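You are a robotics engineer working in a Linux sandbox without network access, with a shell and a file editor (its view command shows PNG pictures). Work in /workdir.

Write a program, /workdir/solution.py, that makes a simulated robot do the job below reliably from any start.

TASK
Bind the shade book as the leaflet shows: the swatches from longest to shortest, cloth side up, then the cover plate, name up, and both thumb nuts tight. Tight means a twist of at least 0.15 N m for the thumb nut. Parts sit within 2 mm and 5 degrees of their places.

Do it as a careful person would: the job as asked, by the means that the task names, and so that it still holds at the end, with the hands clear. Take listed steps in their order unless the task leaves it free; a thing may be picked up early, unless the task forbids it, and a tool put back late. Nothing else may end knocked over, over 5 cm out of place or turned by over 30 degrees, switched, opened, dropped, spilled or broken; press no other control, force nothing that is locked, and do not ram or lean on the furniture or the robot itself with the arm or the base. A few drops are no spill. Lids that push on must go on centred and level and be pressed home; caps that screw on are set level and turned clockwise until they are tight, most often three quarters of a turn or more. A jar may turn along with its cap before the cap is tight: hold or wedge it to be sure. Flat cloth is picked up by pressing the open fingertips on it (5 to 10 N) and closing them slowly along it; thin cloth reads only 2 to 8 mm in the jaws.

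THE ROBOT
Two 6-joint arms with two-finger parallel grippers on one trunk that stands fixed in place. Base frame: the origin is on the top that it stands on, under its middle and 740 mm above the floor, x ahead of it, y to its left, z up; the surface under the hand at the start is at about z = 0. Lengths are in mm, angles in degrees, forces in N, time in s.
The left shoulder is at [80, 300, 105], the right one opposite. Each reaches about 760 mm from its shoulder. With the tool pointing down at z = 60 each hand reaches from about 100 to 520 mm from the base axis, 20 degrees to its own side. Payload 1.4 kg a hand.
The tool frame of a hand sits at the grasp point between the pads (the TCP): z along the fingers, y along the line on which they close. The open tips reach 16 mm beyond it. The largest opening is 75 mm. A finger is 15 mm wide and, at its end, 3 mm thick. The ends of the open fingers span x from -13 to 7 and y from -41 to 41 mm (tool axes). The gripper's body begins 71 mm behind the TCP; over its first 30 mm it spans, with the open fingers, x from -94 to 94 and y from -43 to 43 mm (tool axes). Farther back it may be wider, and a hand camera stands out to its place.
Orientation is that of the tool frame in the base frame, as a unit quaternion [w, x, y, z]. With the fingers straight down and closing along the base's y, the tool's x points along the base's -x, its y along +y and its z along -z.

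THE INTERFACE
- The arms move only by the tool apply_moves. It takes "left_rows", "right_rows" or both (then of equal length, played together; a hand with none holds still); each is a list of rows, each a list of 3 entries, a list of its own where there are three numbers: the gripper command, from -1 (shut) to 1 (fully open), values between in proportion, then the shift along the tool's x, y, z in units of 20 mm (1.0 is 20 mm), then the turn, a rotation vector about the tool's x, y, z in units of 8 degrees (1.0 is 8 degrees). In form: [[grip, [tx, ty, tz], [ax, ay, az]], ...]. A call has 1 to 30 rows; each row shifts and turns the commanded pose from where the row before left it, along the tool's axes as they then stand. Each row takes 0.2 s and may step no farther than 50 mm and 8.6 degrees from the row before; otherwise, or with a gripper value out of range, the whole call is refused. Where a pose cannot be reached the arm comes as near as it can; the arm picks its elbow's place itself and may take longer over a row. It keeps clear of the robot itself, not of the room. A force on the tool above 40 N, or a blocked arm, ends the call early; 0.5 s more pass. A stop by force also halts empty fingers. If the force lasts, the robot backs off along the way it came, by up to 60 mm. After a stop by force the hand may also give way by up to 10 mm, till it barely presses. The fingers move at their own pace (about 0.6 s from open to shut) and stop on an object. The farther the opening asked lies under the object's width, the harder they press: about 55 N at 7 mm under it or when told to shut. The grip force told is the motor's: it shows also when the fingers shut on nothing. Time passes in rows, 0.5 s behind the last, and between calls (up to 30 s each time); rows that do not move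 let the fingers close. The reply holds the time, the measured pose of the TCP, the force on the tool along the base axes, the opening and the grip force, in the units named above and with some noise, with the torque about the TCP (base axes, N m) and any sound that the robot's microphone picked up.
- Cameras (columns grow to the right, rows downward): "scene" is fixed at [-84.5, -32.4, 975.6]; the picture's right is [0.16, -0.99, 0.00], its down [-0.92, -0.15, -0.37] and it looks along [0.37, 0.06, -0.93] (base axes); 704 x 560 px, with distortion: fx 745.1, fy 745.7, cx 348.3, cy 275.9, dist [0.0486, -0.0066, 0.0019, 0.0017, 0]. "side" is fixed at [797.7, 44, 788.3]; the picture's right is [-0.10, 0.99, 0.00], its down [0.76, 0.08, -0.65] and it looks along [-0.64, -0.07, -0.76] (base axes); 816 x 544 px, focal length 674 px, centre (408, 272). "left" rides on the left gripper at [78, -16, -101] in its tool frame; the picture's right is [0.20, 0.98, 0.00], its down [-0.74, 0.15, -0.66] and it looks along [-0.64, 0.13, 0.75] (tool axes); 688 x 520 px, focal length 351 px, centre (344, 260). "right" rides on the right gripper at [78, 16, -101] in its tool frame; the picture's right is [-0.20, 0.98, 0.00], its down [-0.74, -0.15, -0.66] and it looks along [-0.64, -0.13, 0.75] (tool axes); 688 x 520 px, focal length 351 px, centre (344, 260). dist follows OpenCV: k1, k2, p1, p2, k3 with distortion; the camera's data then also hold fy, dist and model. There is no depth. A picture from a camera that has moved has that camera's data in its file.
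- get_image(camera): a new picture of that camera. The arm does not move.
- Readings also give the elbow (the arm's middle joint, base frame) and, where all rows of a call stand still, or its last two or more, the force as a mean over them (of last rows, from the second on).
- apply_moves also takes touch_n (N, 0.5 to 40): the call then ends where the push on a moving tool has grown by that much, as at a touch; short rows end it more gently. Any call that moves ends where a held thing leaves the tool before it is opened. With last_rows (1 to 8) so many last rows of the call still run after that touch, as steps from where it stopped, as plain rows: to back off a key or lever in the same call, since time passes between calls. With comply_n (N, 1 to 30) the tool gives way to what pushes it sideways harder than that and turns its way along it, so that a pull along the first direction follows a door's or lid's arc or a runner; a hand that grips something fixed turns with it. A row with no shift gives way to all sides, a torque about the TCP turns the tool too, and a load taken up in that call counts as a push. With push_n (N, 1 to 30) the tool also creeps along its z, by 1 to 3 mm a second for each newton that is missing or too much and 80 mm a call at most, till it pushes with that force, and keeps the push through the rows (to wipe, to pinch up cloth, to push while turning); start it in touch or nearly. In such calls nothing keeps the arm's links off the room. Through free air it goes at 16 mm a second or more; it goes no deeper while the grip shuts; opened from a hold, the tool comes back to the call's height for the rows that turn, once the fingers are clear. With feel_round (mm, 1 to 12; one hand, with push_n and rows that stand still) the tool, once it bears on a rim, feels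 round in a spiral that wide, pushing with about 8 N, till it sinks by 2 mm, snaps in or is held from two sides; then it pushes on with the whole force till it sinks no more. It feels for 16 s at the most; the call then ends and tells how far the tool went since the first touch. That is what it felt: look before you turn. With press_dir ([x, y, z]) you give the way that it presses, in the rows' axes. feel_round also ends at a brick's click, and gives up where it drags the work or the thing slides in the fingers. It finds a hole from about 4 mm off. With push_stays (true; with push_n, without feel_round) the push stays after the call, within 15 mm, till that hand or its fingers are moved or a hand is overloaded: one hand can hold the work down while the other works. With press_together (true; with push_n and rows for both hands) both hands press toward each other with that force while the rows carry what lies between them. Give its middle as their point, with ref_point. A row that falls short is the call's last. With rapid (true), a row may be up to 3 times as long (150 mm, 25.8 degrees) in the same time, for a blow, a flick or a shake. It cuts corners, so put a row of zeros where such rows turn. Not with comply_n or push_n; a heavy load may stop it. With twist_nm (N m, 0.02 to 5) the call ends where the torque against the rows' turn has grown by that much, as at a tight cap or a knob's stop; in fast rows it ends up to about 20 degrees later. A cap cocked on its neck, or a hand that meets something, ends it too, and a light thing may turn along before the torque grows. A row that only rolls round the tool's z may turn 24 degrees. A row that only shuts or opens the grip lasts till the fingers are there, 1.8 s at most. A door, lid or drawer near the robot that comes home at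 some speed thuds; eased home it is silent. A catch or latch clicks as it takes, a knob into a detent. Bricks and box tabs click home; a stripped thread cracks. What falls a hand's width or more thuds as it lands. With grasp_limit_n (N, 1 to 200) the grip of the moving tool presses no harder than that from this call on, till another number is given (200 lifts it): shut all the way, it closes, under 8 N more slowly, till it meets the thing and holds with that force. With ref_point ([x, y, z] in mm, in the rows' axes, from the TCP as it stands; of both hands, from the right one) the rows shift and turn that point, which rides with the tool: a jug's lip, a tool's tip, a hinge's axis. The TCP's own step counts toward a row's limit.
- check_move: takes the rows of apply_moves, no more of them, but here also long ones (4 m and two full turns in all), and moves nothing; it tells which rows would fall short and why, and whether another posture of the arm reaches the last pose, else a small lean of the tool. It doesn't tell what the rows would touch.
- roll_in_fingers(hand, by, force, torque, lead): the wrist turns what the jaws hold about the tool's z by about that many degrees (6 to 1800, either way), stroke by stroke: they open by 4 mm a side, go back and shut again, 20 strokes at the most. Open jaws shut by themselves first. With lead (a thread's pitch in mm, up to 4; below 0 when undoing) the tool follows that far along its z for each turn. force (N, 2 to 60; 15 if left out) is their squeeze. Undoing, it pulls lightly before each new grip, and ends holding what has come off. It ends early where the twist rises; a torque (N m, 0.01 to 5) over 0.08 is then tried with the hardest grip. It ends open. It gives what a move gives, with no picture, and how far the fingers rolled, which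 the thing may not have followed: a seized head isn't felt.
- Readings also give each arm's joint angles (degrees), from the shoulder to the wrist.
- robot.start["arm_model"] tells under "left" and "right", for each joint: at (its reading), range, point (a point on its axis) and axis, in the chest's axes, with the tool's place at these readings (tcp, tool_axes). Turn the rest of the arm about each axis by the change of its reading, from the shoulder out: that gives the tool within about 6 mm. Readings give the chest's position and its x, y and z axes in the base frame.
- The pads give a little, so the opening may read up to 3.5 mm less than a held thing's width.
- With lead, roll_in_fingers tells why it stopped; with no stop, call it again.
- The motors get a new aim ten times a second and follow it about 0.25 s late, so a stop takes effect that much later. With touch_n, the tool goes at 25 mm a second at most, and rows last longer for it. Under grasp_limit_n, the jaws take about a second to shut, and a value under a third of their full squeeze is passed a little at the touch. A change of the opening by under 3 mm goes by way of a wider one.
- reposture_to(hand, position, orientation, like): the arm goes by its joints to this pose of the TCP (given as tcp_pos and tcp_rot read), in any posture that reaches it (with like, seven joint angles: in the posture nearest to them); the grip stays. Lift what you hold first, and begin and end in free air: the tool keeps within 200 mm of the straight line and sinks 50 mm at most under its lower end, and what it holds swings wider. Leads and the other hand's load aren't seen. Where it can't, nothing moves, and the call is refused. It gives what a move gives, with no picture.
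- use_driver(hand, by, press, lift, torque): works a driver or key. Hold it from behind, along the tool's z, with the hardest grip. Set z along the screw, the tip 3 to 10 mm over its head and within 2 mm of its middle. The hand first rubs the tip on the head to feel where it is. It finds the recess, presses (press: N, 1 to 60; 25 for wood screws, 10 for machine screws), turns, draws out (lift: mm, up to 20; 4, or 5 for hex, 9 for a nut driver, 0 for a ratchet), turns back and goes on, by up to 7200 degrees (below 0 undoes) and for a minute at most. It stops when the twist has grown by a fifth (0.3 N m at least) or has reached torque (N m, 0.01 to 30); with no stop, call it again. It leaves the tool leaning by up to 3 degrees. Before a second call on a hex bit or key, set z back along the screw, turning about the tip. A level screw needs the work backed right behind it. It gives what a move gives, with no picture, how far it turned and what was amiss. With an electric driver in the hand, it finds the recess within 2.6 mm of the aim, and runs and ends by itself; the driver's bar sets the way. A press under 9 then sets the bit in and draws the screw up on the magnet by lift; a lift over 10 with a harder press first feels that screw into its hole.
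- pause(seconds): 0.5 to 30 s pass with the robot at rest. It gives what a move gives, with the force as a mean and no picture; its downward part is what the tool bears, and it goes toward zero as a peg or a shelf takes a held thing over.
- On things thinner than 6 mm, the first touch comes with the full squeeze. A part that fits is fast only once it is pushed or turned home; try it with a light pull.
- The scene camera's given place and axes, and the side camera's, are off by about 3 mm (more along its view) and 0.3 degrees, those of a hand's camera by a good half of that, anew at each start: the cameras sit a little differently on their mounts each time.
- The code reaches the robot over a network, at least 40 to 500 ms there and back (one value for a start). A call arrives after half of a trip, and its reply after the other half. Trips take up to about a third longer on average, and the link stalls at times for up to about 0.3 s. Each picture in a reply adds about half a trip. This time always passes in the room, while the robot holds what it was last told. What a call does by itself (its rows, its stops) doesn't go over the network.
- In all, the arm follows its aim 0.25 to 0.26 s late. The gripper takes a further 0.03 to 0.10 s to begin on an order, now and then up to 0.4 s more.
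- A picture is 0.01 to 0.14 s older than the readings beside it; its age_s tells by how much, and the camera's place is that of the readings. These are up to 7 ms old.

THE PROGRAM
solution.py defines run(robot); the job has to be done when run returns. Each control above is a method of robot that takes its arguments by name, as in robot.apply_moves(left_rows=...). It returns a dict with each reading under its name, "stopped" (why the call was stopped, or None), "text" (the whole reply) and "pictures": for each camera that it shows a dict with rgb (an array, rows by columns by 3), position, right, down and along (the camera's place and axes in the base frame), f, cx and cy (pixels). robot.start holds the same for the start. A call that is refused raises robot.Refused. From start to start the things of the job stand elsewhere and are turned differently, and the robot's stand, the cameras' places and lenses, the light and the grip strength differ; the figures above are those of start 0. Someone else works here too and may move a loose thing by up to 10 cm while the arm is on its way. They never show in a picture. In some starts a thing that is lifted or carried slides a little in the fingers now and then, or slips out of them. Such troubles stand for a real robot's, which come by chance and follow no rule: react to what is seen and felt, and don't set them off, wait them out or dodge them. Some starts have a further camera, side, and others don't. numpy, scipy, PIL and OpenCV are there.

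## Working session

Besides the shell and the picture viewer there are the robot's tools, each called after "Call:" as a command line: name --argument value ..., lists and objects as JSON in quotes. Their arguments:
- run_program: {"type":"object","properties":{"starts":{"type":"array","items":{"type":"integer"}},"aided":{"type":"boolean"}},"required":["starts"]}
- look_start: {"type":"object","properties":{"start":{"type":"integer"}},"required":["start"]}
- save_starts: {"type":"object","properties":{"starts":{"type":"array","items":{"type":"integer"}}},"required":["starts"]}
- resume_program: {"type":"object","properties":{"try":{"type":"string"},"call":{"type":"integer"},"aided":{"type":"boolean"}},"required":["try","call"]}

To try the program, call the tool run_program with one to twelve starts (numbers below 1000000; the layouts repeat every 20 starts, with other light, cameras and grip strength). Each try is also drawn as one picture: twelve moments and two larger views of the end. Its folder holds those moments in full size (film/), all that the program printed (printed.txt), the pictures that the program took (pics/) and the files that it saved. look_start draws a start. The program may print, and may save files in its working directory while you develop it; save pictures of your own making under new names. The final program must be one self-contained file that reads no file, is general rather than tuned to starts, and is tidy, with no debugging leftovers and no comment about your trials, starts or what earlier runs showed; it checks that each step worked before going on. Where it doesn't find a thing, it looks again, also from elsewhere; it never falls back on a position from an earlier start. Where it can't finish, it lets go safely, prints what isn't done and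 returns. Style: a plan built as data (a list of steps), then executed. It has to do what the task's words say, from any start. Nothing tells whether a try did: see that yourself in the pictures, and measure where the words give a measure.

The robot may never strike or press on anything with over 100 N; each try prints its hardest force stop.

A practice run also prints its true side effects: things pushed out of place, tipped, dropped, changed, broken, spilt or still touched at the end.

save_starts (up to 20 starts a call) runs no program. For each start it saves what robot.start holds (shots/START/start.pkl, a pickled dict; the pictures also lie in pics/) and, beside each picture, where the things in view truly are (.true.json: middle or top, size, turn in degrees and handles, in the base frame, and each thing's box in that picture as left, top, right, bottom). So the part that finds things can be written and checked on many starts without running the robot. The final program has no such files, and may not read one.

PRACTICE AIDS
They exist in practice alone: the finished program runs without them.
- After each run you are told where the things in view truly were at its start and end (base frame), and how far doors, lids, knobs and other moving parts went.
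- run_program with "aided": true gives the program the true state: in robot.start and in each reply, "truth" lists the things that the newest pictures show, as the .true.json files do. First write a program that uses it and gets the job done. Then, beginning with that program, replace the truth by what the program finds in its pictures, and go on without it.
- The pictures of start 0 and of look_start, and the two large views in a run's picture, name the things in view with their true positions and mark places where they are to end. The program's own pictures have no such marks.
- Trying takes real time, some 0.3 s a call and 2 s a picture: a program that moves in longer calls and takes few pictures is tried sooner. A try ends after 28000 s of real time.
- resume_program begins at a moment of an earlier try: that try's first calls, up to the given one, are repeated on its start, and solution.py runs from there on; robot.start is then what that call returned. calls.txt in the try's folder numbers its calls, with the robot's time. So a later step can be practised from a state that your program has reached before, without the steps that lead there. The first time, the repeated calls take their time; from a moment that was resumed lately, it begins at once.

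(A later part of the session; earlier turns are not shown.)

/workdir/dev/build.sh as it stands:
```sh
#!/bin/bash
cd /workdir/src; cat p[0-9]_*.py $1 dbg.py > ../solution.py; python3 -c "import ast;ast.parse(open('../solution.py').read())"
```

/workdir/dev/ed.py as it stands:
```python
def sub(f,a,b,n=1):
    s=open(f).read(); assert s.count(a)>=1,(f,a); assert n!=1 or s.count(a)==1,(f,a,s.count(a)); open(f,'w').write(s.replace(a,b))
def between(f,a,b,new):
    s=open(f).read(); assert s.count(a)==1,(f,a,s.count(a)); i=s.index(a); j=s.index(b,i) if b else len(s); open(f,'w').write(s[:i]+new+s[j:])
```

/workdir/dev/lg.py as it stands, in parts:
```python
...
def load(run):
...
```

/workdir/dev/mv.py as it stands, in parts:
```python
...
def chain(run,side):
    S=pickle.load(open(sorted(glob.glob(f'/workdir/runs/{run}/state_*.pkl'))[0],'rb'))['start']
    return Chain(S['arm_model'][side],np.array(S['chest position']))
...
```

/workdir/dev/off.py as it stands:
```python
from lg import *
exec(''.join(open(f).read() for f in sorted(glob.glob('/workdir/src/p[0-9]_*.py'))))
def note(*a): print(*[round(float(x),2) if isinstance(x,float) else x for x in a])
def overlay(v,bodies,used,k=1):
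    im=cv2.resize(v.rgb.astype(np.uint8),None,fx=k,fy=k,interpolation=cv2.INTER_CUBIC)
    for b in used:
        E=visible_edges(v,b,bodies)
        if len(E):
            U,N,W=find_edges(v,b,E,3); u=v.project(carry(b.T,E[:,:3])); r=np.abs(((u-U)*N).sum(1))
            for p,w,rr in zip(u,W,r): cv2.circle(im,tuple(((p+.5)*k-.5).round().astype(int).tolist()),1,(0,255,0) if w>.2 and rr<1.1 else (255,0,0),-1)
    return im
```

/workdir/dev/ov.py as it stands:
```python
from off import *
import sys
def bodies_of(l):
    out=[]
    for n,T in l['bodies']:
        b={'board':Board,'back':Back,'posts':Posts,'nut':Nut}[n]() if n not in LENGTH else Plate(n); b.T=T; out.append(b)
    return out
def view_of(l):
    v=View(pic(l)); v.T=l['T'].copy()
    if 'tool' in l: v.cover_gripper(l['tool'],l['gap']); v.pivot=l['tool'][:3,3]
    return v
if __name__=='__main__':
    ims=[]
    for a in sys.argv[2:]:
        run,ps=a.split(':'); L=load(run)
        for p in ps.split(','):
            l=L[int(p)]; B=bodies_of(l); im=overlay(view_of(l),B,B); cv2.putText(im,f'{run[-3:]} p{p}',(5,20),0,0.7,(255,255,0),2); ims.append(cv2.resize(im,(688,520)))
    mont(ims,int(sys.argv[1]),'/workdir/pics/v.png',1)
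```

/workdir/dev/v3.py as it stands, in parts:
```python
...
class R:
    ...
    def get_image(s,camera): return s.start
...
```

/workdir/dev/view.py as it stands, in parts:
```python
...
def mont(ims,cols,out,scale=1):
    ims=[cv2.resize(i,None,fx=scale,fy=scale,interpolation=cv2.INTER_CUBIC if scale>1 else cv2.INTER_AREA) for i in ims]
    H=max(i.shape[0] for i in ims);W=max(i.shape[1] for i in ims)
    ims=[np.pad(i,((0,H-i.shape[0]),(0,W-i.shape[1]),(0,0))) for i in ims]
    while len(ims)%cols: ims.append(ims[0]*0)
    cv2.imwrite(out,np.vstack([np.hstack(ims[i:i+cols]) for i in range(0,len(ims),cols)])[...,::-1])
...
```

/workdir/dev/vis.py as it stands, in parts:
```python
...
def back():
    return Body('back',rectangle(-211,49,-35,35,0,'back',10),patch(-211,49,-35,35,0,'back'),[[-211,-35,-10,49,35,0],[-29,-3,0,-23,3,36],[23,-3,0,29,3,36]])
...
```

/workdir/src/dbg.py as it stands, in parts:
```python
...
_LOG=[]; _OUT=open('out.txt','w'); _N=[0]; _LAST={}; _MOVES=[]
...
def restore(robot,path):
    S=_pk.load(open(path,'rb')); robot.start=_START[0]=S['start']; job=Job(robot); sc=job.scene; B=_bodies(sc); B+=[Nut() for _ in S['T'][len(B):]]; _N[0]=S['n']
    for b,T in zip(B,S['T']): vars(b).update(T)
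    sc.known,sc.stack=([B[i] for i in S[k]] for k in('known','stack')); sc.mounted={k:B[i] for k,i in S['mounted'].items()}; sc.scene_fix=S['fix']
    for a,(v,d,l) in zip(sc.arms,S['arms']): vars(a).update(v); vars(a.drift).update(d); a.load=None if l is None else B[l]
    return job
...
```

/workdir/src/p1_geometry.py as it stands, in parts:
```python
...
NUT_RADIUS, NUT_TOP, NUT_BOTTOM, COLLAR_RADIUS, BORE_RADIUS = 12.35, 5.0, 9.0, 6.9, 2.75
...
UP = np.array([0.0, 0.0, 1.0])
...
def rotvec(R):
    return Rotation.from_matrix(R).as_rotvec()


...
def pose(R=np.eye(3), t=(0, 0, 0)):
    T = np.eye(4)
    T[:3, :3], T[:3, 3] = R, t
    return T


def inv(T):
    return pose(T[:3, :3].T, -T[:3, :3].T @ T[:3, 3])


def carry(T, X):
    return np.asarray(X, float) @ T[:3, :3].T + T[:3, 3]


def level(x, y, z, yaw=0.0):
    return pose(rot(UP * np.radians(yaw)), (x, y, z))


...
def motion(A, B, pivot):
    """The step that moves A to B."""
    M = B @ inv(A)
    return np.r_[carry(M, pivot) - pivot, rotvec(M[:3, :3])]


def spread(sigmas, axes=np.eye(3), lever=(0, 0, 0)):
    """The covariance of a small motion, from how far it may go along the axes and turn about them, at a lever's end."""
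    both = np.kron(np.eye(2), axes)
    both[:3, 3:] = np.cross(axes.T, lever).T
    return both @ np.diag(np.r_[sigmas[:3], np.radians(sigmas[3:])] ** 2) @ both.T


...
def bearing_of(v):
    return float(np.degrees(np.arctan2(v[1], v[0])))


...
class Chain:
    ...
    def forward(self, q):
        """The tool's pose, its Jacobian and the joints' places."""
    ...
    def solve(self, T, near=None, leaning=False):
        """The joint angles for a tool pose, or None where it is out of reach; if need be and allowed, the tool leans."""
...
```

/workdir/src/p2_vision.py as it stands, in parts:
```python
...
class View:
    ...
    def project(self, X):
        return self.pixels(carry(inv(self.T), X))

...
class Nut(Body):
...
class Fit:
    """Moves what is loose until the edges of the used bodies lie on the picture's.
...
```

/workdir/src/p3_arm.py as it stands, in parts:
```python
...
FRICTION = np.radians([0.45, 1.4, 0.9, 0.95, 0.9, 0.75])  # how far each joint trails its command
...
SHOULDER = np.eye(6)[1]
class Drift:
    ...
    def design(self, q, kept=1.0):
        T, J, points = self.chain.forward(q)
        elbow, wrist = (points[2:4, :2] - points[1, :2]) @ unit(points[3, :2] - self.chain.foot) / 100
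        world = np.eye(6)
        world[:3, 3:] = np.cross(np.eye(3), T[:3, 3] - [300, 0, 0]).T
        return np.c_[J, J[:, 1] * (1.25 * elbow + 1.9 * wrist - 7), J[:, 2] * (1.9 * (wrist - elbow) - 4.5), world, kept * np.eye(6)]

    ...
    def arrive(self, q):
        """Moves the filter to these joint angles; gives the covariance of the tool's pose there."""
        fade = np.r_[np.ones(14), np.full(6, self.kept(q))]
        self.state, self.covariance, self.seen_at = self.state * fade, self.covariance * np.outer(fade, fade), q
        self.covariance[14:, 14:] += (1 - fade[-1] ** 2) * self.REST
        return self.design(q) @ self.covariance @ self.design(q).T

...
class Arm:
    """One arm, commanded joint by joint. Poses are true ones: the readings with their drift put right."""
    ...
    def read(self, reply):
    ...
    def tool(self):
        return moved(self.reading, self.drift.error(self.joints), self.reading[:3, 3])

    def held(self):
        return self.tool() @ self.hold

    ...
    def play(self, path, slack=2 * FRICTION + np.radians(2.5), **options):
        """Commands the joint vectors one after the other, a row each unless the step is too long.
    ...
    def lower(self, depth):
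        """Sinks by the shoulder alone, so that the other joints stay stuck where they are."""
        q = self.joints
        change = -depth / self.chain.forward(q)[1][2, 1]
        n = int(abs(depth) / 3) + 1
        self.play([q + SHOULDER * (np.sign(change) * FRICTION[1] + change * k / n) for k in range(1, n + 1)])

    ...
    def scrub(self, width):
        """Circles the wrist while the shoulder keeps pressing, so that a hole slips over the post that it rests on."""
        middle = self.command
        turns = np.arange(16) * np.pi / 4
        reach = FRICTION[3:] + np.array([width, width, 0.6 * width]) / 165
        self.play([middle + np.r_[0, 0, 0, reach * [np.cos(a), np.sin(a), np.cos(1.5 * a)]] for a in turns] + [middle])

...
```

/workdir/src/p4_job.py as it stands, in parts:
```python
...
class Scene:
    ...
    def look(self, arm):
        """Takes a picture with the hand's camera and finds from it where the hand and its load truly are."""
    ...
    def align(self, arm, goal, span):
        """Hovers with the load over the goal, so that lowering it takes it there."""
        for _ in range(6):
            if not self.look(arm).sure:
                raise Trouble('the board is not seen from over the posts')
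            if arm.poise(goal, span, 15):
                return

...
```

```bash
cd /workdir/dev; cat > z4.py <<'E'
from ov import *
import re,types
for run in sys.argv[1:]:
    L=load(run); print('==',run)
    txt=open(f'/workdir/runs/{run}/out.txt').read().split('\n')
    R={}
    for t in txt:
        m=re.match(r'\[\d+\|p(\d+)\|.*\] in \[(.*?)\]',t)
        if m: R.setdefault(int(m[1]),[]).append([float(x) for x in m[2].split()])
    for p,seq in R.items():
        l=L[p]; B=bodies_of(l); v=view_of(l); by={b.name:b for b in B}; back=by['back']
        for b in B:
            if b.name==l['load'] and (b.name!='nut' or np.linalg.norm((b.T-l['tool'])[:3,3])<40): b.landmark=False; held=b
            if b.name=='nut': b.landmark=False
        stack=[b for b in B if isinstance(b,Plate) and b is not held and np.linalg.norm((b.T-back.T)[:2,3])<3]
        book=(back,by['posts'],*stack); T0=back.T.copy(); V0=v.T.copy()
        f=Fit(v,B,[b for b in B if b.landmark],{v: spread((0.5, 0.5, 0.5, 0.1, 0.1, 0.1)), book: spread((0.7, 0.7, 0.01, 0.01, 0.01, 0.25))}, (4, 3, 2))
        rel=(V0@inv(v.T)@back.T-T0)[:3,3]
        sd=np.sqrt(np.diag(np.linalg.inv(f.information)))[6:8]
        print(p,l['cam'][0],l['load'],'shift',rel,'book',f.step[6:8],'sd',sd,'pos %.0f/%d'%(f.matched.get(by['posts'],0),f.sought.get(by['posts'],0)),'in',seq[0][:2],[s[2] for s in seq])
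E
python3 z4.py 018_start99 018_start91 017_start76 021_start105 021_start100 021_start107
```

```text
== 018_start99
5 r blue shift [-0.08  0.07  0.02] book [0. 0.] sd [0.7 0.7] pos 0/0 in [-1.18, -1.32] [-15.98]
11 l red shift [ 0.04  0.06 -0.01] book [0. 0.] sd [0.7 0.7] pos 0/0 in [-1.59, 0.48] [-12.26]
15 l green shift [ 0.05  0.04 -0.05] book [0. 0.] sd [0.7 0.7] pos 0/0 in [-1.42, 0.1] [-11.53]
21 l black shift [ 0.03  0.05 -0.01] book [0. 0.] sd [0.7 0.7] pos 0/0 in [-1.29, 0.73] [-12.1]
25 l yellow shift [0.04 0.03 0.  ] book [0. 0.] sd [0.7 0.7] pos 0/0 in [-1.7, 0.26] [-13.15]
29 l pink shift [ 0.05 -0.01 -0.03] book [0. 0.] sd [0.7 0.7] pos 0/0 in [-1.42, 0.37] [-13.87]
33 l teal shift [ 0.04  0.03 -0.09] book [-0.    0.13] sd [0.7  0.36] pos 0/0 in [-1.32, 0.19] [-9.48]
39 r cover shift [ 0.02 -0.02  0.04] book [0.06 0.02] sd [0.15 0.26] pos 25/25 in [-0.19, -0.61] [-6.82]
46 l nut shift [ 0.15 -0.1  -0.04] book [ 0.15 -0.12] sd [0.15 0.25] pos 44/46 in [-1.21, -1.26] [-4.31]
64 l nut shift [-0.13 -0.06 -0.06] book [-0.14 -0.01] sd [0.63 0.27] pos 3/23 in [-0.7, -0.6] [-0.73, -0.59, -0.75, -0.49]
67 l nut shift [-0.07 -0.13 -0.06] book [-0.06 -0.03] sd [0.62 0.29] pos 2/23 in [-0.5, -0.23] [-1.08, -0.83, -1.01, -1.15]
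70 l nut shift [-1.26 -0.24 -0.07] book [-1.19 -0.21] sd [0.15 0.26] pos 11/23 in [-0.18, -0.5] [-0.84, -0.68, -0.96, -0.8]
80 l nut shift [-1.02 -0.13 -0.06] book [-1.03 -0.27] sd [0.15 0.26] pos 13/23 in [-0.32, -0.64] [-0.56, -0.44, -0.69, -0.56]
84 l nut shift [-0.82 -0.22 -0.05] book [-0.82 -0.3 ] sd [0.15 0.27] pos 13/23 in [-0.31, -0.53] [-0.56, -0.77, -0.58, -0.67]
87 l nut shift [-0.47 -0.09 -0.06] book [-0.58 -0.33] sd [0.15 0.29] pos 13/23 in [-0.64, -1.1] [-4.9]
== 018_start91
6 r blue shift [-0.06  0.04  0.01] book [0. 0.] sd [0.7 0.7] pos 0/0 in [-1.34, -0.35] [-10.59]
10 l red shift [-0.03 -0.    0.02] book [0. 0.] sd [0.7 0.7] pos 0/0 in [-0.32, 0.57] [-10.72]
14 l green shift [-0.   -0.03 -0.02] book [0. 0.] sd [0.7 0.7] pos 0/0 in [-0.18, 0.18] [-9.34]
19 l black shift [ 0.01  0.03 -0.01] book [0. 0.] sd [0.7 0.7] pos 0/0 in [-1.09, 0.92] [-13.72]
24 r yellow shift [ 0.01 -0.06 -0.02] book [0. 0.] sd [0.7 0.7] pos 0/0 in [-1.13, -0.57] [-14.04]
29 r pink shift [ 0.11 -0.16 -0.06] book [0. 0.] sd [0.7 0.7] pos 0/0 in [-0.4, -0.75] [-10.5]
34 l teal shift [ 0.05 -0.04  0.07] book [ 0.07 -0.08] sd [0.17 0.33] pos 0/0 in [-0.57, 0.86] [-6.42]
39 r cover shift [-0.05  0.01 -0.05] book [-0.12  0.07] sd [0.15 0.27] pos 0/0 in [-0.61, -0.33] [-5.94]
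46 r nut shift [-0.05  0.14  0.01] book [ 0.12 -0.03] sd [0.21 0.32] pos 41/46 in [-1.06, -0.11] [-1.81]
54 r nut shift [ 0.05 -0.11 -0.02] book [-0.02 -0.12] sd [0.18 0.32] pos 21/23 in [-0.56, 0.63] [-1.11, -1.12, -1.02, -1.22]
57 r nut shift [-0.02  0.06 -0.04] book [0.01 0.03] sd [0.18 0.33] pos 19/23 in [-0.64, 0.79] [-1.04, -1.15, -0.95, -1.06]
59 r nut shift [ 0.05 -0.06  0.01] book [0.08 0.02] sd [0.18 0.33] pos 22/23 in [-0.14, -0.36] [-0.88, -5.32]
== 017_start76
5 r blue shift [ 0.04 -0.02  0.01] book [0. 0.] sd [0.7 0.7] pos 0/0 in [-1.0, -0.63] [-10.59]
11 l red shift [ 0.02 -0.03 -0.03] book [0. 0.] sd [0.7 0.7] pos 0/0 in [-1.79, 0.7] [-9.63]
15 l green shift [ 0.05  0.04 -0.02] book [0. 0.] sd [0.7 0.7] pos 0/0 in [-1.18, 0.31] [-12.25]
19 l black shift [ 0.03  0.05 -0.02] book [0. 0.] sd [0.7 0.7] pos 0/0 in [-1.13, 0.4] [-10.79]
24 r yellow shift [ 0.06 -0.05  0.01] book [0. 0.] sd [0.7 0.7] pos 0/0 in [-1.69, -0.13] [-7.2]
29 r pink shift [-0.14  0.15  0.13] book [0. 0.] sd [0.7 0.7] pos 0/0 in [-1.49, 0.43] [-5.54]
33 l teal shift [-0.01 -0.06  0.03] book [-0. -0.] sd [0.7  0.35] pos 0/0 in [-1.07, -0.06] [-6.89]
37 r cover shift [-0.04  0.15 -0.01] book [-0.02  0.11] sd [0.15 0.26] pos 1/2 in [-0.67, -0.79] [-5.56]
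55 r nut shift [-0.16 -0.02  0.  ] book [-0.23 -0.06] sd [0.22 0.33] pos 35/46 in [-0.71, -0.04] [-0.64, -0.44, -0.55, -4.83]
67 r nut shift [-0.01  0.07 -0.09] book [-0.09  0.  ] sd [0.17 0.32] pos 14/23 in [-0.44, 0.72] [-0.17, -0.13, -0.25, -0.23]
70 r nut shift [ 0.03 -0.19  0.05] book [ 0.   -0.09] sd [0.17 0.35] pos 13/23 in [0.06, 0.1] [-4.25]
== 021_start105
4 r blue shift [-0.02 -0.06  0.05] book [0. 0.] sd [0.7 0.7] pos 0/0 in [-1.52, -0.42] [-9.98]
9 l red shift [-0.05 -0.07  0.  ] book [0. 0.] sd [0.7 0.7] pos 0/0 in [-1.29, 0.02] [-13.09]
14 l green shift [-0.1  -0.09  0.02] book [0. 0.] sd [0.7 0.7] pos 0/0 in [-0.61, -0.43] [-11.41]
19 l black shift [-0.01  0.06 -0.  ] book [0. 0.] sd [0.7 0.7] pos 0/0 in [-0.42, 0.05] [-14.94]
23 l yellow shift [0.01 0.05 0.03] book [0. 0.] sd [0.7 0.7] pos 0/0 in [-0.63, 0.16] [-15.14]
27 l pink shift [-0.02 -0.05  0.03] book [0. 0.] sd [0.7 0.7] pos 0/0 in [-0.04, 0.67] [-15.34]
31 l teal shift [ 0.04 -0.01 -0.04] book [-0.   -0.01] sd [0.7  0.36] pos 0/0 in [-1.41, -0.2] [-9.06]
35 r cover shift [-0.03  0.05  0.09] book [ 0.18 -0.07] sd [0.16 0.27] pos 12/25 in [-0.17, -0.11] [-6.93]
46 l nut shift [ 0.44 -0.21 -0.06] book [ 0.44 -0.24] sd [0.16 0.23] pos 45/46 in [-1.74, 0.14] [-0.84, -0.94, -0.76, -0.85]
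52 l nut shift [ 0.44 -0.34 -0.08] book [ 0.45 -0.31] sd [0.15 0.26] pos 45/46 in [-0.66, -0.23] [-0.94, -0.88, -0.89, -0.99]
56 l nut shift [ 0.64 -0.31 -0.09] book [ 0.62 -0.31] sd [0.15 0.26] pos 43/46 in [-0.27, -0.44] [-0.79, -0.73, -0.75, -0.73]
63 l nut shift [ 0.78 -0.48 -0.02] book [ 0.74 -0.35] sd [0.18 0.29] pos 41/46 in [0.54, 1.59] [-4.73]
73 l nut shift [ 0.11 -0.19 -0.01] book [ 0.18 -0.04] sd [0.15 0.27] pos 10/23 in [-0.59, 0.65] [-1.23, -1.26, -5.57]
== 021_start100
5 r blue shift [-0.01  0.04  0.02] book [0. 0.] sd [0.7 0.7] pos 0/0 in [-1.54, -0.38] [-13.46]
14 l red shift [ 0.03  0.   -0.01] book [0. 0.] sd [0.7 0.7] pos 0/0 in [-1.22, -0.03] [-9.87]
18 l green shift [0.01 0.03 0.03] book [0. 0.] sd [0.7 0.7] pos 0/0 in [-0.29, 0.48] [-12.13]
23 l black shift [0.02 0.05 0.03] book [0. 0.] sd [0.7 0.7] pos 0/0 in [-0.41, 0.53] [-11.56]
27 r yellow shift [ 0.2  -0.29 -0.1 ] book [0. 0.] sd [0.7 0.7] pos 0/0 in [-1.35, -0.59] [-12.89]
30 r pink shift [-0.02  0.11 -0.03] book [0. 0.] sd [0.7 0.7] pos 0/0 in [-1.37, -0.71] [-9.05]
35 l teal shift [ 0.08 -0.01 -0.08] book [-0.   -0.07] sd [0.7  0.36] pos 0/0 in [-1.34, -0.42] [-3.83, -8.39]
40 r cover shift [ 0.02  0.07 -0.01] book [0.   0.08] sd [0.14 0.28] pos 0/0 in [-0.85, -0.44] [-3.12, -3.24, -3.24, -3.26]
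42 r cover shift [-0.01  0.08 -0.02] book [0.02 0.1 ] sd [0.14 0.27] pos 0/0 in [-0.7, -0.16] [-3.46, -3.67, -3.69, -3.59]
45 r cover shift [-0.07 -0.04  0.01] book [-0.15  0.02] sd [0.16 0.28] pos 0/0 in [-0.7, -0.89] [-3.34, -3.33, -3.46, -3.36]
51 r cover shift [0.07 0.1  0.04] book [0.14 0.06] sd [0.15 0.26] pos 0/0 in [-0.71, -0.88] [-8.03]
62 r nut shift [-0.02  0.01 -0.02] book [-0.07 -0.02] sd [0.2  0.32] pos 31/46 in [-0.68, 0.69] [0.43, 0.5, 0.8, 0.79]
65 r nut shift [-0.04 -0.    0.01] book [-0.06 -0.03] sd [0.21 0.31] pos 32/46 in [-0.83, -0.53] [-0.54, -0.54, -0.44, -0.66]
67 r nut shift [ 0.1  -0.03 -0.01] book [0.1  0.03] sd [0.2  0.32] pos 27/46 in [-0.5, 0.26] [-0.51, -0.63, -0.72, -0.72]
75 r nut shift [ 0.22  0.05 -0.05] book [0.18 0.08] sd [0.2  0.31] pos 34/46 in [-0.24, 0.59] [0.44, -3.51]
94 l nut shift [ 0.03 -0.37  0.1 ] book [ 0.29 -0.32] sd [0.13 0.25] pos 21/23 in [0.45, 0.26] [-4.22]
== 021_start107
5 r blue shift [-0.03  0.05 -0.02] book [0. 0.] sd [0.7 0.7] pos 0/0 in [-1.12, -0.55] [-11.02]
10 l red shift [-0.07 -0.09  0.02] book [0. 0.] sd [0.7 0.7] pos 0/0 in [-1.58, 0.73] [-9.37]
17 l green shift [0.05 0.17 0.01] book [0. 0.] sd [0.7 0.7] pos 0/0 in [-0.57, 1.2] [-9.87]
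22 l black shift [0.04 0.1  0.02] book [0. 0.] sd [0.7 0.7] pos 0/0 in [-1.12, 1.14] [-11.87]
26 r yellow shift [0.07 0.   0.01] book [0. 0.] sd [0.7 0.7] pos 0/0 in [-1.1, -0.88] [-9.98]
31 r pink shift [-0.    0.08  0.02] book [0. 0.] sd [0.7 0.7] pos 0/0 in [-1.17, -1.17] [-10.93]
36 l teal shift [0.09 0.09 0.  ] book [ 0.   -0.07] sd [0.7  0.38] pos 0/0 in [-0.67, 1.07] [-10.13]
40 r cover shift [ 0.11 -0.17 -0.01] book [-0.03 -0.04] sd [0.15 0.26] pos 0/0 in [-0.01, -1.03] [-7.54]
51 r nut shift [-0.02 -0.01  0.05] book [-0.04  0.06] sd [0.21 0.3 ] pos 28/37 in [-1.07, 0.62] [-0.55, -0.61, -0.93, -0.81]
55 r nut shift [0.02 0.21 0.03] book [0.05 0.17] sd [0.18 0.29] pos 33/46 in [-2.84, -0.0] [-1.06, -0.92, -0.9, -0.57]
```

```bash
cd /workdir; grep -l "feel_round" -r dev src runs/*/calls.txt 2>/dev/null | head; cd dev; cat > z5.py <<'E'
from ov import *
ims=[]
for a in sys.argv[2:]:
    run,ps=a.split(':'); L=load(run)
    for p in ps.split(','):
        l=L[int(p)]; B=bodies_of(l); v=view_of(l); k=4
        im=overlay(v,B,B,k); u=(v.project(carry(l['tool']@l['hold'],[0,0,-10]))*k).astype(int)
        im=np.pad(im,((400,400),(400,400),(0,0)))[u[1]+400-260:u[1]+400+200,u[0]+400-230:u[0]+400+230].copy()
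        cv2.putText(im,f'{run[-3:]} p{p}',(5,20),0,0.7,(255,255,0),2); ims.append(im)
mont(ims,int(sys.argv[1]),'/workdir/pics/v.png',1)
E
python3 z5.py 3 021_start105:52,63 021_start100:67,75 021_start107:51 018_start91:57
```

```text
(no output)
```

View /workdir/pics/v.png

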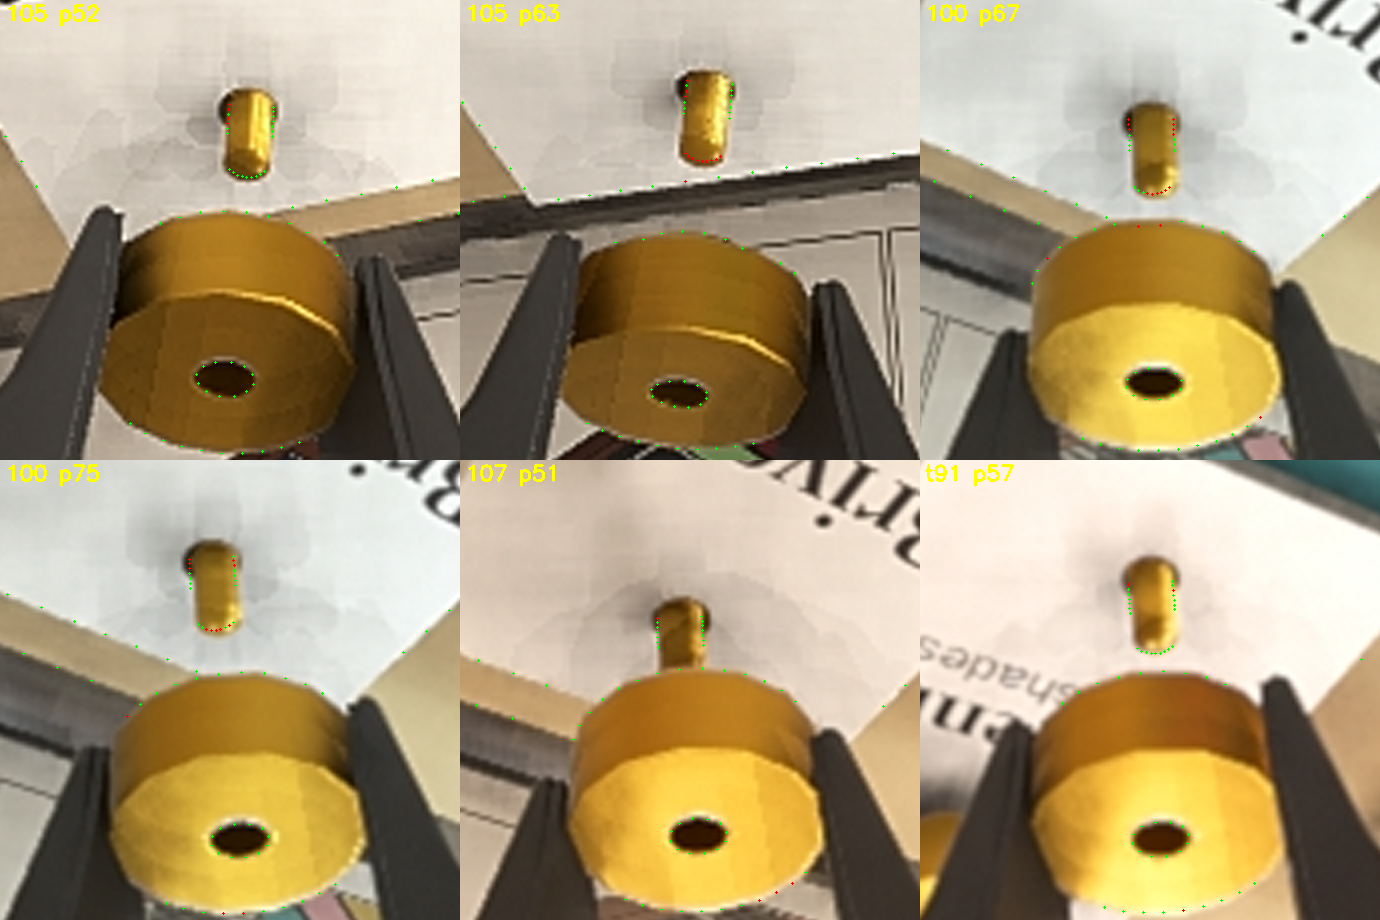

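```bash
cd /workdir/runs; for r in 021_start105 021_start100 021_start107 018_start91 017_start76; do echo $r; grep -E "\] in |started" $r/out.txt | tail -22 | awk '{printf "%s ", $0; print ""}' | cut -c1-60 | grep -E " -?[01]\.[0-9]+ ?\]" | head -13 | cut -d'|' -f1 | tr '\n' ' '; echo; done; sed -n 225,232p 021_start105/calls.txt; grep -E "^\[22[5-9]|^\[23[0-2]" 021_start105/out.txt | cut -c1-150; cat ../dev/r1.py; ls 021_start105 | head -30
```

```text
021_start105
[114 [128 [143 [163 [223 [224 [225 [226 [258 [259 [260 [261 [279 
021_start100
[231 [232 [233 [234 [338 [339 [340 [341 [355 [356 [357 [358 [371 
021_start107
[49 [85 [104 [126 [143 [166 [188 [241 [242 [243 [244 [269 [270 
018_start91
[29 [52 [72 [93 [119 [139 [168 [193 [224 [339 [340 [341 [342 
017_start76
[20 [44 [62 [79 [108 [131 [156 [180 [258 [259 [260 [384 [385 
225 479.5 s apply_moves
226 483.9 s apply_moves
227 487.7 s apply_moves
228 488.9 s reposture_to
229 492.5 s apply_moves
230 493.0 s get_image
231 494.9 s apply_moves
232 496.5 s apply_moves
[225|p46|480s] in [-1.07 -0.18 -0.76] [  0.71   1.42 -29.87]
[226|p46|484s] in [-0.88  0.27 -0.85] [  0.72   1.42 -29.99]
[227|p46|488s] resync left [ 0.06  0.18 -0.91  0.25  0.01 -0.08]
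[230|p47|492s]   look l  [432.2  85.7  86.4] d [ 0.1  1.  -0.2] [-0.  -0.1  0.1] sd [0.13 0.09 0.15] boa170/190 pos33/46 cov22/22 held 0.98 [-3.1  0.3
[230|p47|492s] hover [ 3.   -1.15 -0.  ] 13.6 [0.19 0.53 0.25]

RESUME={}
def run(robot):
    import glob,pickle
    path=open('/workdir/dev/resume.txt').read().split()[0]
    job=restore(robot,path); sc=job.scene
    for a in sc.arms: a.read(robot.r.start)
    for i,step in enumerate(PLAN[1:]):
        if step[0]=='bind' and sc.plates[step[1]] in sc.stack: continue
        if step[0]=='fasten' and step[1] in sc.mounted and sc.mounted[step[1]].twist>=TIGHT: continue
        if not job.attempt(*step): print('Not done',step); break
        checkpoint(job,step)
    job.stand_clear()
calls.txt
film
film.png
log.pkl
out.txt
pics
printed.txt
solution.py
state_100.pkl
state_118.pkl
state_132.pkl
state_150.pkl
state_167.pkl
state_27.pkl
state_290.pkl
state_3.pkl
state_396.pkl
state_514.pkl
state_523.pkl
state_525.pkl
state_55.pkl
state_75.pkl
```

```bash
cd /workdir/dev; cat > s1.py <<'E'

def run(robot):
    import glob,pickle
    run_,mode=open('/workdir/dev/resume.txt').read().split()[:2]
    S=pickle.load(open(sorted(glob.glob(f'/workdir/runs/{run_}/state_*.pkl'))[0],'rb')); now=robot.start
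    side=[s for s in('left','right') if 15<now[s+'_finger_gap']<30][0]
    arm=Arm(robot,side,S['start']); arm.read(now); arm.opening=0; arm.command=arm.joints; T0=arm.reading.copy()
    def show(tag,r=None): print(tag,(arm.reading-T0)[:3,3].round(2),np.degrees(rotvec(arm.reading[:3,:3]@T0[:3,:3].T)).round(2),arm.gap,*( [r[side+'_ft_force'],r['stopped'],[l for l in r['text'].split('\n') if not l.startswith(('left','right','chest','t:','stopped','truth'))]] if r else []))
    print(now[side+'_ft_force'])
    down=(T0[:3,:3].T@-UP).tolist()
    if mode=='feel':
        r=robot.apply_moves(**{side+'_rows':[[-1,[0,0,0],[0,0,0]]]*3},push_n=8,feel_round=3,press_dir=down); arm.read(r); show('feel',r)
    if mode=='scrub':
        for w in (3.5,5,7):
            arm.scrub(w); show(w)
    if mode=='trace':
        middle=arm.command; reach = FRICTION[3:] + np.array([2.6, 2.6, 0.6 * 2.6]) / 165
        for a in np.arange(16)*np.pi/4:
            arm.play([middle + np.r_[0, 0, 0, reach * [np.cos(a), np.sin(a), np.cos(1.5 * a)]]],np.inf); show(round(a,1))
    robot.get_image(camera=side)
E
./build.sh ../dev/s1.py; echo "021_start105 feel" > resume.txt
```

```text
(no output)
```

Call:
resume_program --try "021_start105" --call 258

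```text
start 105: the program ran to its end; ended at 544 s after 2 calls; force stops 0; side effects: shade nut1 is still touched; picture: runs/022_start105/film.png
truly, at the start (base frame, mm): blue swatch middle [337.0, -110.0, 22.0], turned -90.0 degrees; red swatch middle [348.0, 360.0, 22.0], turned -90.0 degrees; green swatch middle [359.0, 180.0, 22.0], turned -90.0 degrees; black swatch middle [405.0, 270.0, 22.0], turned -90.0 degrees; yellow swatch middle [416.0, -20.0, 22.0], turned -90.0 degrees; pink swatch middle [256.0, -20.0, 22.0], turned -90.0 degrees; teal swatch middle [247.0, 270.0, 22.0], turned -90.0 degrees; cover plate middle [424.0, -200.0, 22.0], turned -90.0 degrees; thumb nut middle [161.0, -198.0, 7.0], turned 123.0 degrees; thumb nut middle [158.0, -257.0, 7.0], turned -28.0 degrees; shade book back middle [335.0, 80.0, 34.0], turned -90.0 degrees; shade book board middle [340.0, 80.0, 10.0], turned -90.0 degrees; shade book leaflet middle [615.0, 80.0, 133.0], turned -90.0 degrees
truly, at the end (base frame, mm): blue swatch middle [338.0, 80.0, 24.0], turned -90.0 degrees; red swatch middle [348.0, 80.0, 27.0], turned -90.0 degrees; green swatch middle [359.0, 81.0, 30.0], turned -90.0 degrees; black swatch middle [371.0, 81.0, 33.0], turned -90.0 degrees; yellow swatch middle [382.0, 80.0, 36.0], turned -90.0 degrees; pink swatch middle [392.0, 81.0, 39.0], turned -90.0 degrees; teal swatch middle [403.0, 81.0, 42.0], turned -90.0 degrees; cover plate middle [414.0, 80.0, 46.0], turned -89.0 degrees; thumb nut middle [161.0, -198.0, 7.0], turned 123.0 degrees; thumb nut middle [437.0, 79.0, 64.0], turned 71.0 degrees; shade book back middle [335.0, 80.0, 34.0], turned -90.0 degrees; shade book board middle [340.0, 80.0,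 10.0], turned -90.0 degrees; shade book leaflet middle [615.0, 80.0, 133.0], turned -90.0 degrees
[-6.0, 2.3, 4.4]
feel [-0.8 -0.8 -0.9] [-1.54 -2.66  0.4 ] 23.3 [3.7, -2.2, 11.5] None ['the left tool went since the first touch: [0.1, 0.1, -0.3]']
```

```bash
cd /workdir/dev; grep -E "^\[2(4[5-9]|5[0-9])" ../runs/021_start105/out.txt | cut -c1-200; cat > s2.py <<'E'

def setup(robot):
    import glob,pickle
    run_,call,mode=open('/workdir/dev/resume.txt').read().split()[:3]; call=int(call); now=robot.start
    st=max(int(f.split('_')[-1][:-4]) for f in glob.glob(f'/workdir/runs/{run_}/state_*.pkl') if int(f.split('_')[-1][:-4])<=call)
    job=restore(robot,f'/workdir/runs/{run_}/state_{st}.pkl'); sc=job.scene
    M,L=pickle.load(open(f'/workdir/runs/{run_}/log.pkl','rb')); l=[l for l in L if int(l['tag'])<=call and 'tool' in l][-1]
    for a in sc.arms: a.read(now); a.command=a.joints
    arm=[a for a in sc.arms if a.side==l['cam']][0]; arm.opening=0; arm.parked=False
    arm.load=Nut(); arm.hold=l['hold']; sc.known.append(arm.load); sc.back.T=sc.posts.T=dict(l['bodies'])['back']
    arm.drift.arrive(arm.joints); H=arm.drift.design(arm.joints)
    for a in sc.arms:
        if a is not arm: a.parked=30
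    arm.drift.state[14:]+=motion(arm.tool(),l['tool'],l['tool'][:3,3])/0.9
    with contextlib.suppress(robot.Refused): arm.read(robot.reposture_to(hand=arm.side, **arm.place)); arm.command=arm.joints
    return job,sc,arm,mode
def run(robot):
    job,sc,arm,mode=setup(robot); post='near' if sc.mounted else 'far'
    tip=job.nuts.tip(post); meet=level(*tip+UP*(NUT_BOTTOM-1),bearing_of(tip[:2]-arm.chain.foot))
    def show(tag):
        pre=arm.held()[:3,3]-meet[:3,3]; sc.look(arm); tr=_LOG[-1]['truth'] or []
        print(tag,'pre',pre,'seen',arm.held()[:3,3]-meet[:3,3],np.degrees(rotvec(arm.held()[:3,:3]@meet[:3,:3].T)),arm.hold[:3,3],[t['centre'] for t in tr if ('nut' in t['name'] and t['centre'][2]>50) or 'back' in t['name']],_LAST['r'][arm.side+'_ft_force'])
    sc.look(arm); sc.align(arm,meet,0); show('hover')
    q=arm.joints; h=arm.held()[2,3]-meet[2,3]; J=arm.chain.forward(q)[1][2,1]
    for d in (h/2,h-4,h-2,h,h+3,h+7,h+11):
        arm.play([q+SHOULDER*(np.sign(-1/J)*FRICTION[1]-d/J)]); show(round(d-h,1))
E
./build.sh ../dev/s2.py; echo "021_start105 254 x" > resume.txt
```

```text
[246|p50|516s]   look l  [435.1  83.4  86.8] d [-0.   0.1  0.1] [ 0.  -0.1  0. ] sd [0.11 0.1  0.14] boa178/192 pos29/46 cov25/25 held 0.99 [-3.1  0.3  8.8] 14.4 gap 23.1
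[246|p50|516s] hover [0.03 1.22 0.  ] 14.0 [-0.46 -0.41 -0.02]
[249|p51|520s]   look l  [435.1  83.3  86.7] d [-0.3  0.1 -0.1] [ 0. -0. -0.] sd [0.11 0.08 0.13] boa181/195 pos33/46 cov25/25 held 0.98 [-3.1  0.3  8.8] 14.3 gap 23.1
[249|p51|520s] hover [0.08 1.33 0.  ] 13.98 [-0.51 -0.4  -0.16]
[255|p52|529s]   look l  [435.5  83.7  86.8] d [ 0.2  0.7 -0. ] [-0.  -0.1  0.1] sd [0.11 0.09 0.13] boa180/192 pos32/46 cov25/25 held 0.98 [-3.1  0.3  8.8] 14.3 gap 23.1
[255|p52|529s] hover [-0.41  0.93  0.  ] 14.02 [-0.35 -0.63 -0.21]
[258|p52|536s] in [-0.66 -0.23 -0.94] [  0.23   1.59 -30.16]
[259|p52|540s] in [-0.34 -0.21 -0.88] [  0.11   1.83 -30.18]
```

Call:
resume_program --try "021_start105" --call 254 --aided true

```text
start 105: the program ran to its end; ended at 557 s after 31 calls; force stops 0; side effects: shade nut1 is still touched; picture: runs/023_start105/film.png
truly, at the start (base frame, mm): blue swatch middle [337.0, -110.0, 22.0], turned -90.0 degrees; red swatch middle [348.0, 360.0, 22.0], turned -90.0 degrees; green swatch middle [359.0, 180.0, 22.0], turned -90.0 degrees; black swatch middle [405.0, 270.0, 22.0], turned -90.0 degrees; yellow swatch middle [416.0, -20.0, 22.0], turned -90.0 degrees; pink swatch middle [256.0, -20.0, 22.0], turned -90.0 degrees; teal swatch middle [247.0, 270.0, 22.0], turned -90.0 degrees; cover plate middle [424.0, -200.0, 22.0], turned -90.0 degrees; thumb nut middle [161.0, -198.0, 7.0], turned 123.0 degrees; thumb nut middle [158.0, -257.0, 7.0], turned -28.0 degrees; shade book back middle [335.0, 80.0, 34.0], turned -90.0 degrees; shade book board middle [340.0, 80.0, 10.0], turned -90.0 degrees; shade book leaflet middle [615.0, 80.0, 133.0], turned -90.0 degrees
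truly, at the end (base frame, mm): blue swatch middle [338.0, 80.0, 24.0], turned -90.0 degrees; red swatch middle [348.0, 80.0, 27.0], turned -90.0 degrees; green swatch middle [359.0, 81.0, 30.0], turned -90.0 degrees; black swatch middle [370.0, 81.0, 33.0], turned -90.0 degrees; yellow swatch middle [382.0, 80.0, 36.0], turned -90.0 degrees; pink swatch middle [392.0, 81.0, 39.0], turned -90.0 degrees; teal swatch middle [403.0, 81.0, 42.0], turned -90.0 degrees; cover plate middle [414.0, 80.0, 46.0], turned -89.0 degrees; thumb nut middle [161.0, -198.0, 7.0], turned 123.0 degrees; thumb nut middle [439.0, 80.0, 64.0], turned 71.0 degrees; shade book back middle [335.0, 80.0, 34.0], turned -90.0 degrees; shade book board middle [340.0, 80.0, 10.0], turned -90.0 degrees; shade book leaflet middle [615.0, 80.0, 133.0], turned -90.0 degrees
hover pre [ 1.1  -0.41 12.93] seen [ 0.96 -1.79 13.03] [ 0.09 -0.92  0.01] [-0.93  0.32  9.33] [[439.0, 79.0, 77.0], [335.0, 80.0, 34.0]] [-0.2, 1.1, -0.5]
-6.5 pre [0.75 0.03 4.76] seen [ 0.44 -1.32  3.89] [0.85 0.41 0.04] [-0.97  0.35  9.36] [[439.0, 79.0, 68.0], [335.0, 80.0, 34.0]] [-1.8, 1.9, -0.5]
-4.0 pre [-0.27 -0.83  1.75] seen [ 0.29 -1.33  1.29] [1.1  0.9  0.02] [-1.    0.35  9.39] [[439.0, 80.0, 65.0], [335.0, 80.0, 34.0]] [-3.4, 1.2, -0.9]
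-2.0 pre [ 0.27 -0.21  0.76] seen [ 0.33 -1.22  0.97] [1.17 1.04 0.03] [-1.02  0.36  9.43] [[439.0, 80.0, 65.0], [335.0, 80.0, 34.0]] [-1.9, 1.7, 0.4]
0.0 pre [-0.19 -0.67 -0.19] seen [ 0.35 -1.32 -0.03] [ 1.27  1.24 -0.  ] [-1.05  0.36  9.46] [[439.0, 80.0, 64.0], [335.0, 80.0, 34.0]] [-3.1, 1.1, 0.9]
3.0 pre [ 0.2  -0.27 -0.2 ] seen [ 0.4  -1.25 -0.06] [1.29 1.24 0.02] [-1.06  0.36  9.48] [[439.0, 80.0, 64.0], [335.0, 80.0, 34.0]] [0.5, -0.5, 4.5]
7.0 pre [ 0.31 -0.24 -0.29] seen [ 0.5  -1.27 -0.03] [1.27 1.27 0.04] [-1.09  0.37  9.5 ] [[439.0, 80.0, 64.0], [335.0, 80.0, 34.0]] [-3.0, 2.2, 3.4]
11.0 pre [ 0.04 -0.82 -0.27] seen [ 0.56 -1.42 -0.07] [1.24 1.2  0.03] [-1.11  0.37  9.52] [[439.0, 80.0, 64.0], [335.0, 80.0, 34.0]] [-1.2, -0.1, 6.0]
```

```bash
cd /workdir/dev; PYTHONPATH=. python3 - <<'E'
from ed import *
sub('s2.py',"    arm.drift.state[14:]+=motion(arm.tool(),l['tool'],l['tool'][:3,3])/0.9\n","    arm.drift.state[8:14]+=np.linalg.solve(H[:,8:14],motion(arm.tool(),l['tool'],l['tool'][:3,3])); arm.camera=l['camera']; arm.calibrated=True\n")
between('s2.py',"    sc.look(arm); sc.align",None,'''    sc.look(arm); sc.align(arm,pose(t=(0,-1.2,0))@meet,0); show('hover')
    arm.lower(arm.held()[2,3]-meet[2,3]+float(mode)); show('pressed')
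    middle=arm.command
    for w in (2.6,5,8):
        reach = FRICTION[3:] + np.array([w, w, 0.6 * w]) / 165
        for a in np.arange(4)*np.pi/2:
            arm.play([middle + np.r_[0, 0, 0, reach * [np.cos(a), np.sin(a), 0]]],np.inf); show((w,round(a,1)))
        if arm.held()[2,3]<meet[2,3]-2: break
''')
E
./build.sh ../dev/s2.py; echo "021_start105 254 11" > resume.txt
```

```text
(no output)
```

Call:
resume_program --try "021_start105" --call 254 --aided true

```text
start 105: the program ran to its end; ended at 558 s after 34 calls; force stops 0; side effects: shade nut1 is still touched; picture: runs/024_start105/film.png
truly, at the start (base frame, mm): blue swatch middle [337.0, -110.0, 22.0], turned -90.0 degrees; red swatch middle [348.0, 360.0, 22.0], turned -90.0 degrees; green swatch middle [359.0, 180.0, 22.0], turned -90.0 degrees; black swatch middle [405.0, 270.0, 22.0], turned -90.0 degrees; yellow swatch middle [416.0, -20.0, 22.0], turned -90.0 degrees; pink swatch middle [256.0, -20.0, 22.0], turned -90.0 degrees; teal swatch middle [247.0, 270.0, 22.0], turned -90.0 degrees; cover plate middle [424.0, -200.0, 22.0], turned -90.0 degrees; thumb nut middle [161.0, -198.0, 7.0], turned 123.0 degrees; thumb nut middle [158.0, -257.0, 7.0], turned -28.0 degrees; shade book back middle [335.0, 80.0, 34.0], turned -90.0 degrees; shade book board middle [340.0, 80.0, 10.0], turned -90.0 degrees; shade book leaflet middle [615.0, 80.0, 133.0], turned -90.0 degrees
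truly, at the end (base frame, mm): blue swatch middle [338.0, 80.0, 24.0], turned -90.0 degrees; red swatch middle [348.0, 80.0, 27.0], turned -90.0 degrees; green swatch middle [359.0, 80.0, 30.0], turned -90.0 degrees; black swatch middle [370.0, 81.0, 33.0], turned -90.0 degrees; yellow swatch middle [382.0, 80.0, 36.0], turned -90.0 degrees; pink swatch middle [392.0, 81.0, 39.0], turned -90.0 degrees; teal swatch middle [403.0, 81.0, 42.0], turned -90.0 degrees; cover plate middle [414.0, 80.0, 46.0], turned -89.0 degrees; thumb nut middle [161.0, -198.0, 7.0], turned 123.0 degrees; thumb nut middle [445.0, 75.0, 64.0], turned 71.0 degrees; shade book back middle [335.0, 80.0, 34.0], turned -90.0 degrees; shade book board middle [340.0, 80.0, 10.0], turned -90.0 degrees; shade book leaflet middle [615.0, 80.0, 133.0], turned -90.0 degrees
hover pre [ 0.69 -1.35 13.26] seen [ 0.62 -2.6  13.38] [-0.17 -0.69 -0.14] [-0.99  0.31  9.39] [[439.0, 78.0, 77.0], [335.0, 80.0, 34.0]] [1.3, -1.5, 0.0]
pressed pre [-0.99 -1.42 -1.46] seen [-0.17 -2.13 -0.11] [ 0.8   1.08 -0.16] [-1.01  0.33  9.41] [[438.0, 79.0, 64.0], [335.0, 80.0, 34.0]] [-2.8, 1.0, 5.6]
(2.6, np.float64(0.0)) pre [-0.52 -0.86 -0.41] seen [-0.14 -1.98  0.1 ] [ 0.88  1.24 -0.13] [-1.02  0.34  9.43] [[438.0, 79.0, 64.0], [335.0, 80.0, 34.0]] [-5.6, 3.1, 3.5]
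(2.6, np.float64(1.6)) pre [ 0.27 -0.37 -0.11] seen [-0.11 -1.84  0.13] [ 1.    1.23 -0.04] [-1.03  0.34  9.45] [[438.0, 79.0, 64.0], [335.0, 80.0, 34.0]] [-4.3, 2.2, 3.7]
(2.6, np.float64(3.1)) pre [-0.91 -1.96 -0.08] seen [ 0.1  -2.4  -0.03] [ 0.87  1.28 -0.17] [-1.05  0.35  9.46] [[438.0, 79.0, 64.0], [335.0, 80.0, 34.0]] [-4.1, 3.0, 5.0]
(2.6, np.float64(4.7)) pre [-0.59 -1.86 -0.34] seen [ 0.41 -2.57 -0.13] [ 0.78  1.39 -0.26] [-1.06  0.35  9.48] [[439.0, 79.0, 64.0], [335.0, 80.0, 34.0]] [-1.7, 1.5, 6.2]
(5, np.float64(0.0)) pre [-0.17 -1.04 -0.32] seen [ 0.27 -2.22  0.03] [ 0.9   1.4  -0.15] [-1.07  0.36  9.49] [[439.0, 79.0, 64.0], [335.0, 80.0, 34.0]] [-2.9, 0.6, 5.1]
(5, np.float64(1.6)) pre [ 0.68 -0.89 -0.13] seen [ 0.33 -2.24  0.02] [ 1.    1.26 -0.1 ] [-1.09  0.37  9.51] [[439.0, 79.0, 64.0], [335.0, 80.0, 34.0]] [-4.1, 1.0, 5.4]
(5, np.float64(3.1)) pre [ 0.04 -2.28 -0.26] seen [ 0.65 -2.72 -0.3 ] [ 0.87  1.26 -0.23] [-1.11  0.37  9.53] [[439.0, 79.0, 64.0], [335.0, 80.0, 34.0]] [-5.6, 3.5, 4.1]
(5, np.float64(4.7)) pre [ 0.75 -1.39 -0.57] seen [ 0.97 -2.62 -0.21] [ 0.66  1.41 -0.25] [-1.14  0.37  9.55] [[439.0, 78.0, 64.0], [335.0, 80.0, 34.0]] [-3.3, 2.8, 5.1]
(8, np.float64(0.0)) pre [-0.24 -0.69 -0.37] seen [ 0.58 -2.3   0.13] [ 0.81  1.5  -0.1 ] [-1.15  0.38  9.57] [[439.0, 78.0, 64.0], [335.0, 80.0, 34.0]] [-2.1, 0.5, 2.9]
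(8, np.float64(1.6)) pre [ 1.81 -0.69 -0.28] seen [ 1.05 -2.38 -0.48] [ 1.42  0.98 -0.05] [-1.16  0.37  9.59] [[439.0, 78.0, 64.0], [335.0, 80.0, 34.0]] [-5.1, 2.0, 4.4]
(8, np.float64(3.1)) pre [ 0.71 -2.77 -0.64] seen [ 6.26 -5.95 -0.29] [ 0.48 -0.36 -0.22] [-1.11  0.35  9.58] [[445.0, 75.0, 64.0], [335.0, 80.0, 34.0]] [-4.1, 3.2, 6.3]
(8, np.float64(4.7)) pre [ 4.67 -6.34 -0.6 ] seen [ 6.37 -6.19 -0.14] [-0.82  0.28 -0.17] [-1.09  0.33  9.56] [[445.0, 75.0, 64.0], [336.0, 80.0, 34.0]] [0.7, 1.2, 7.3]
```

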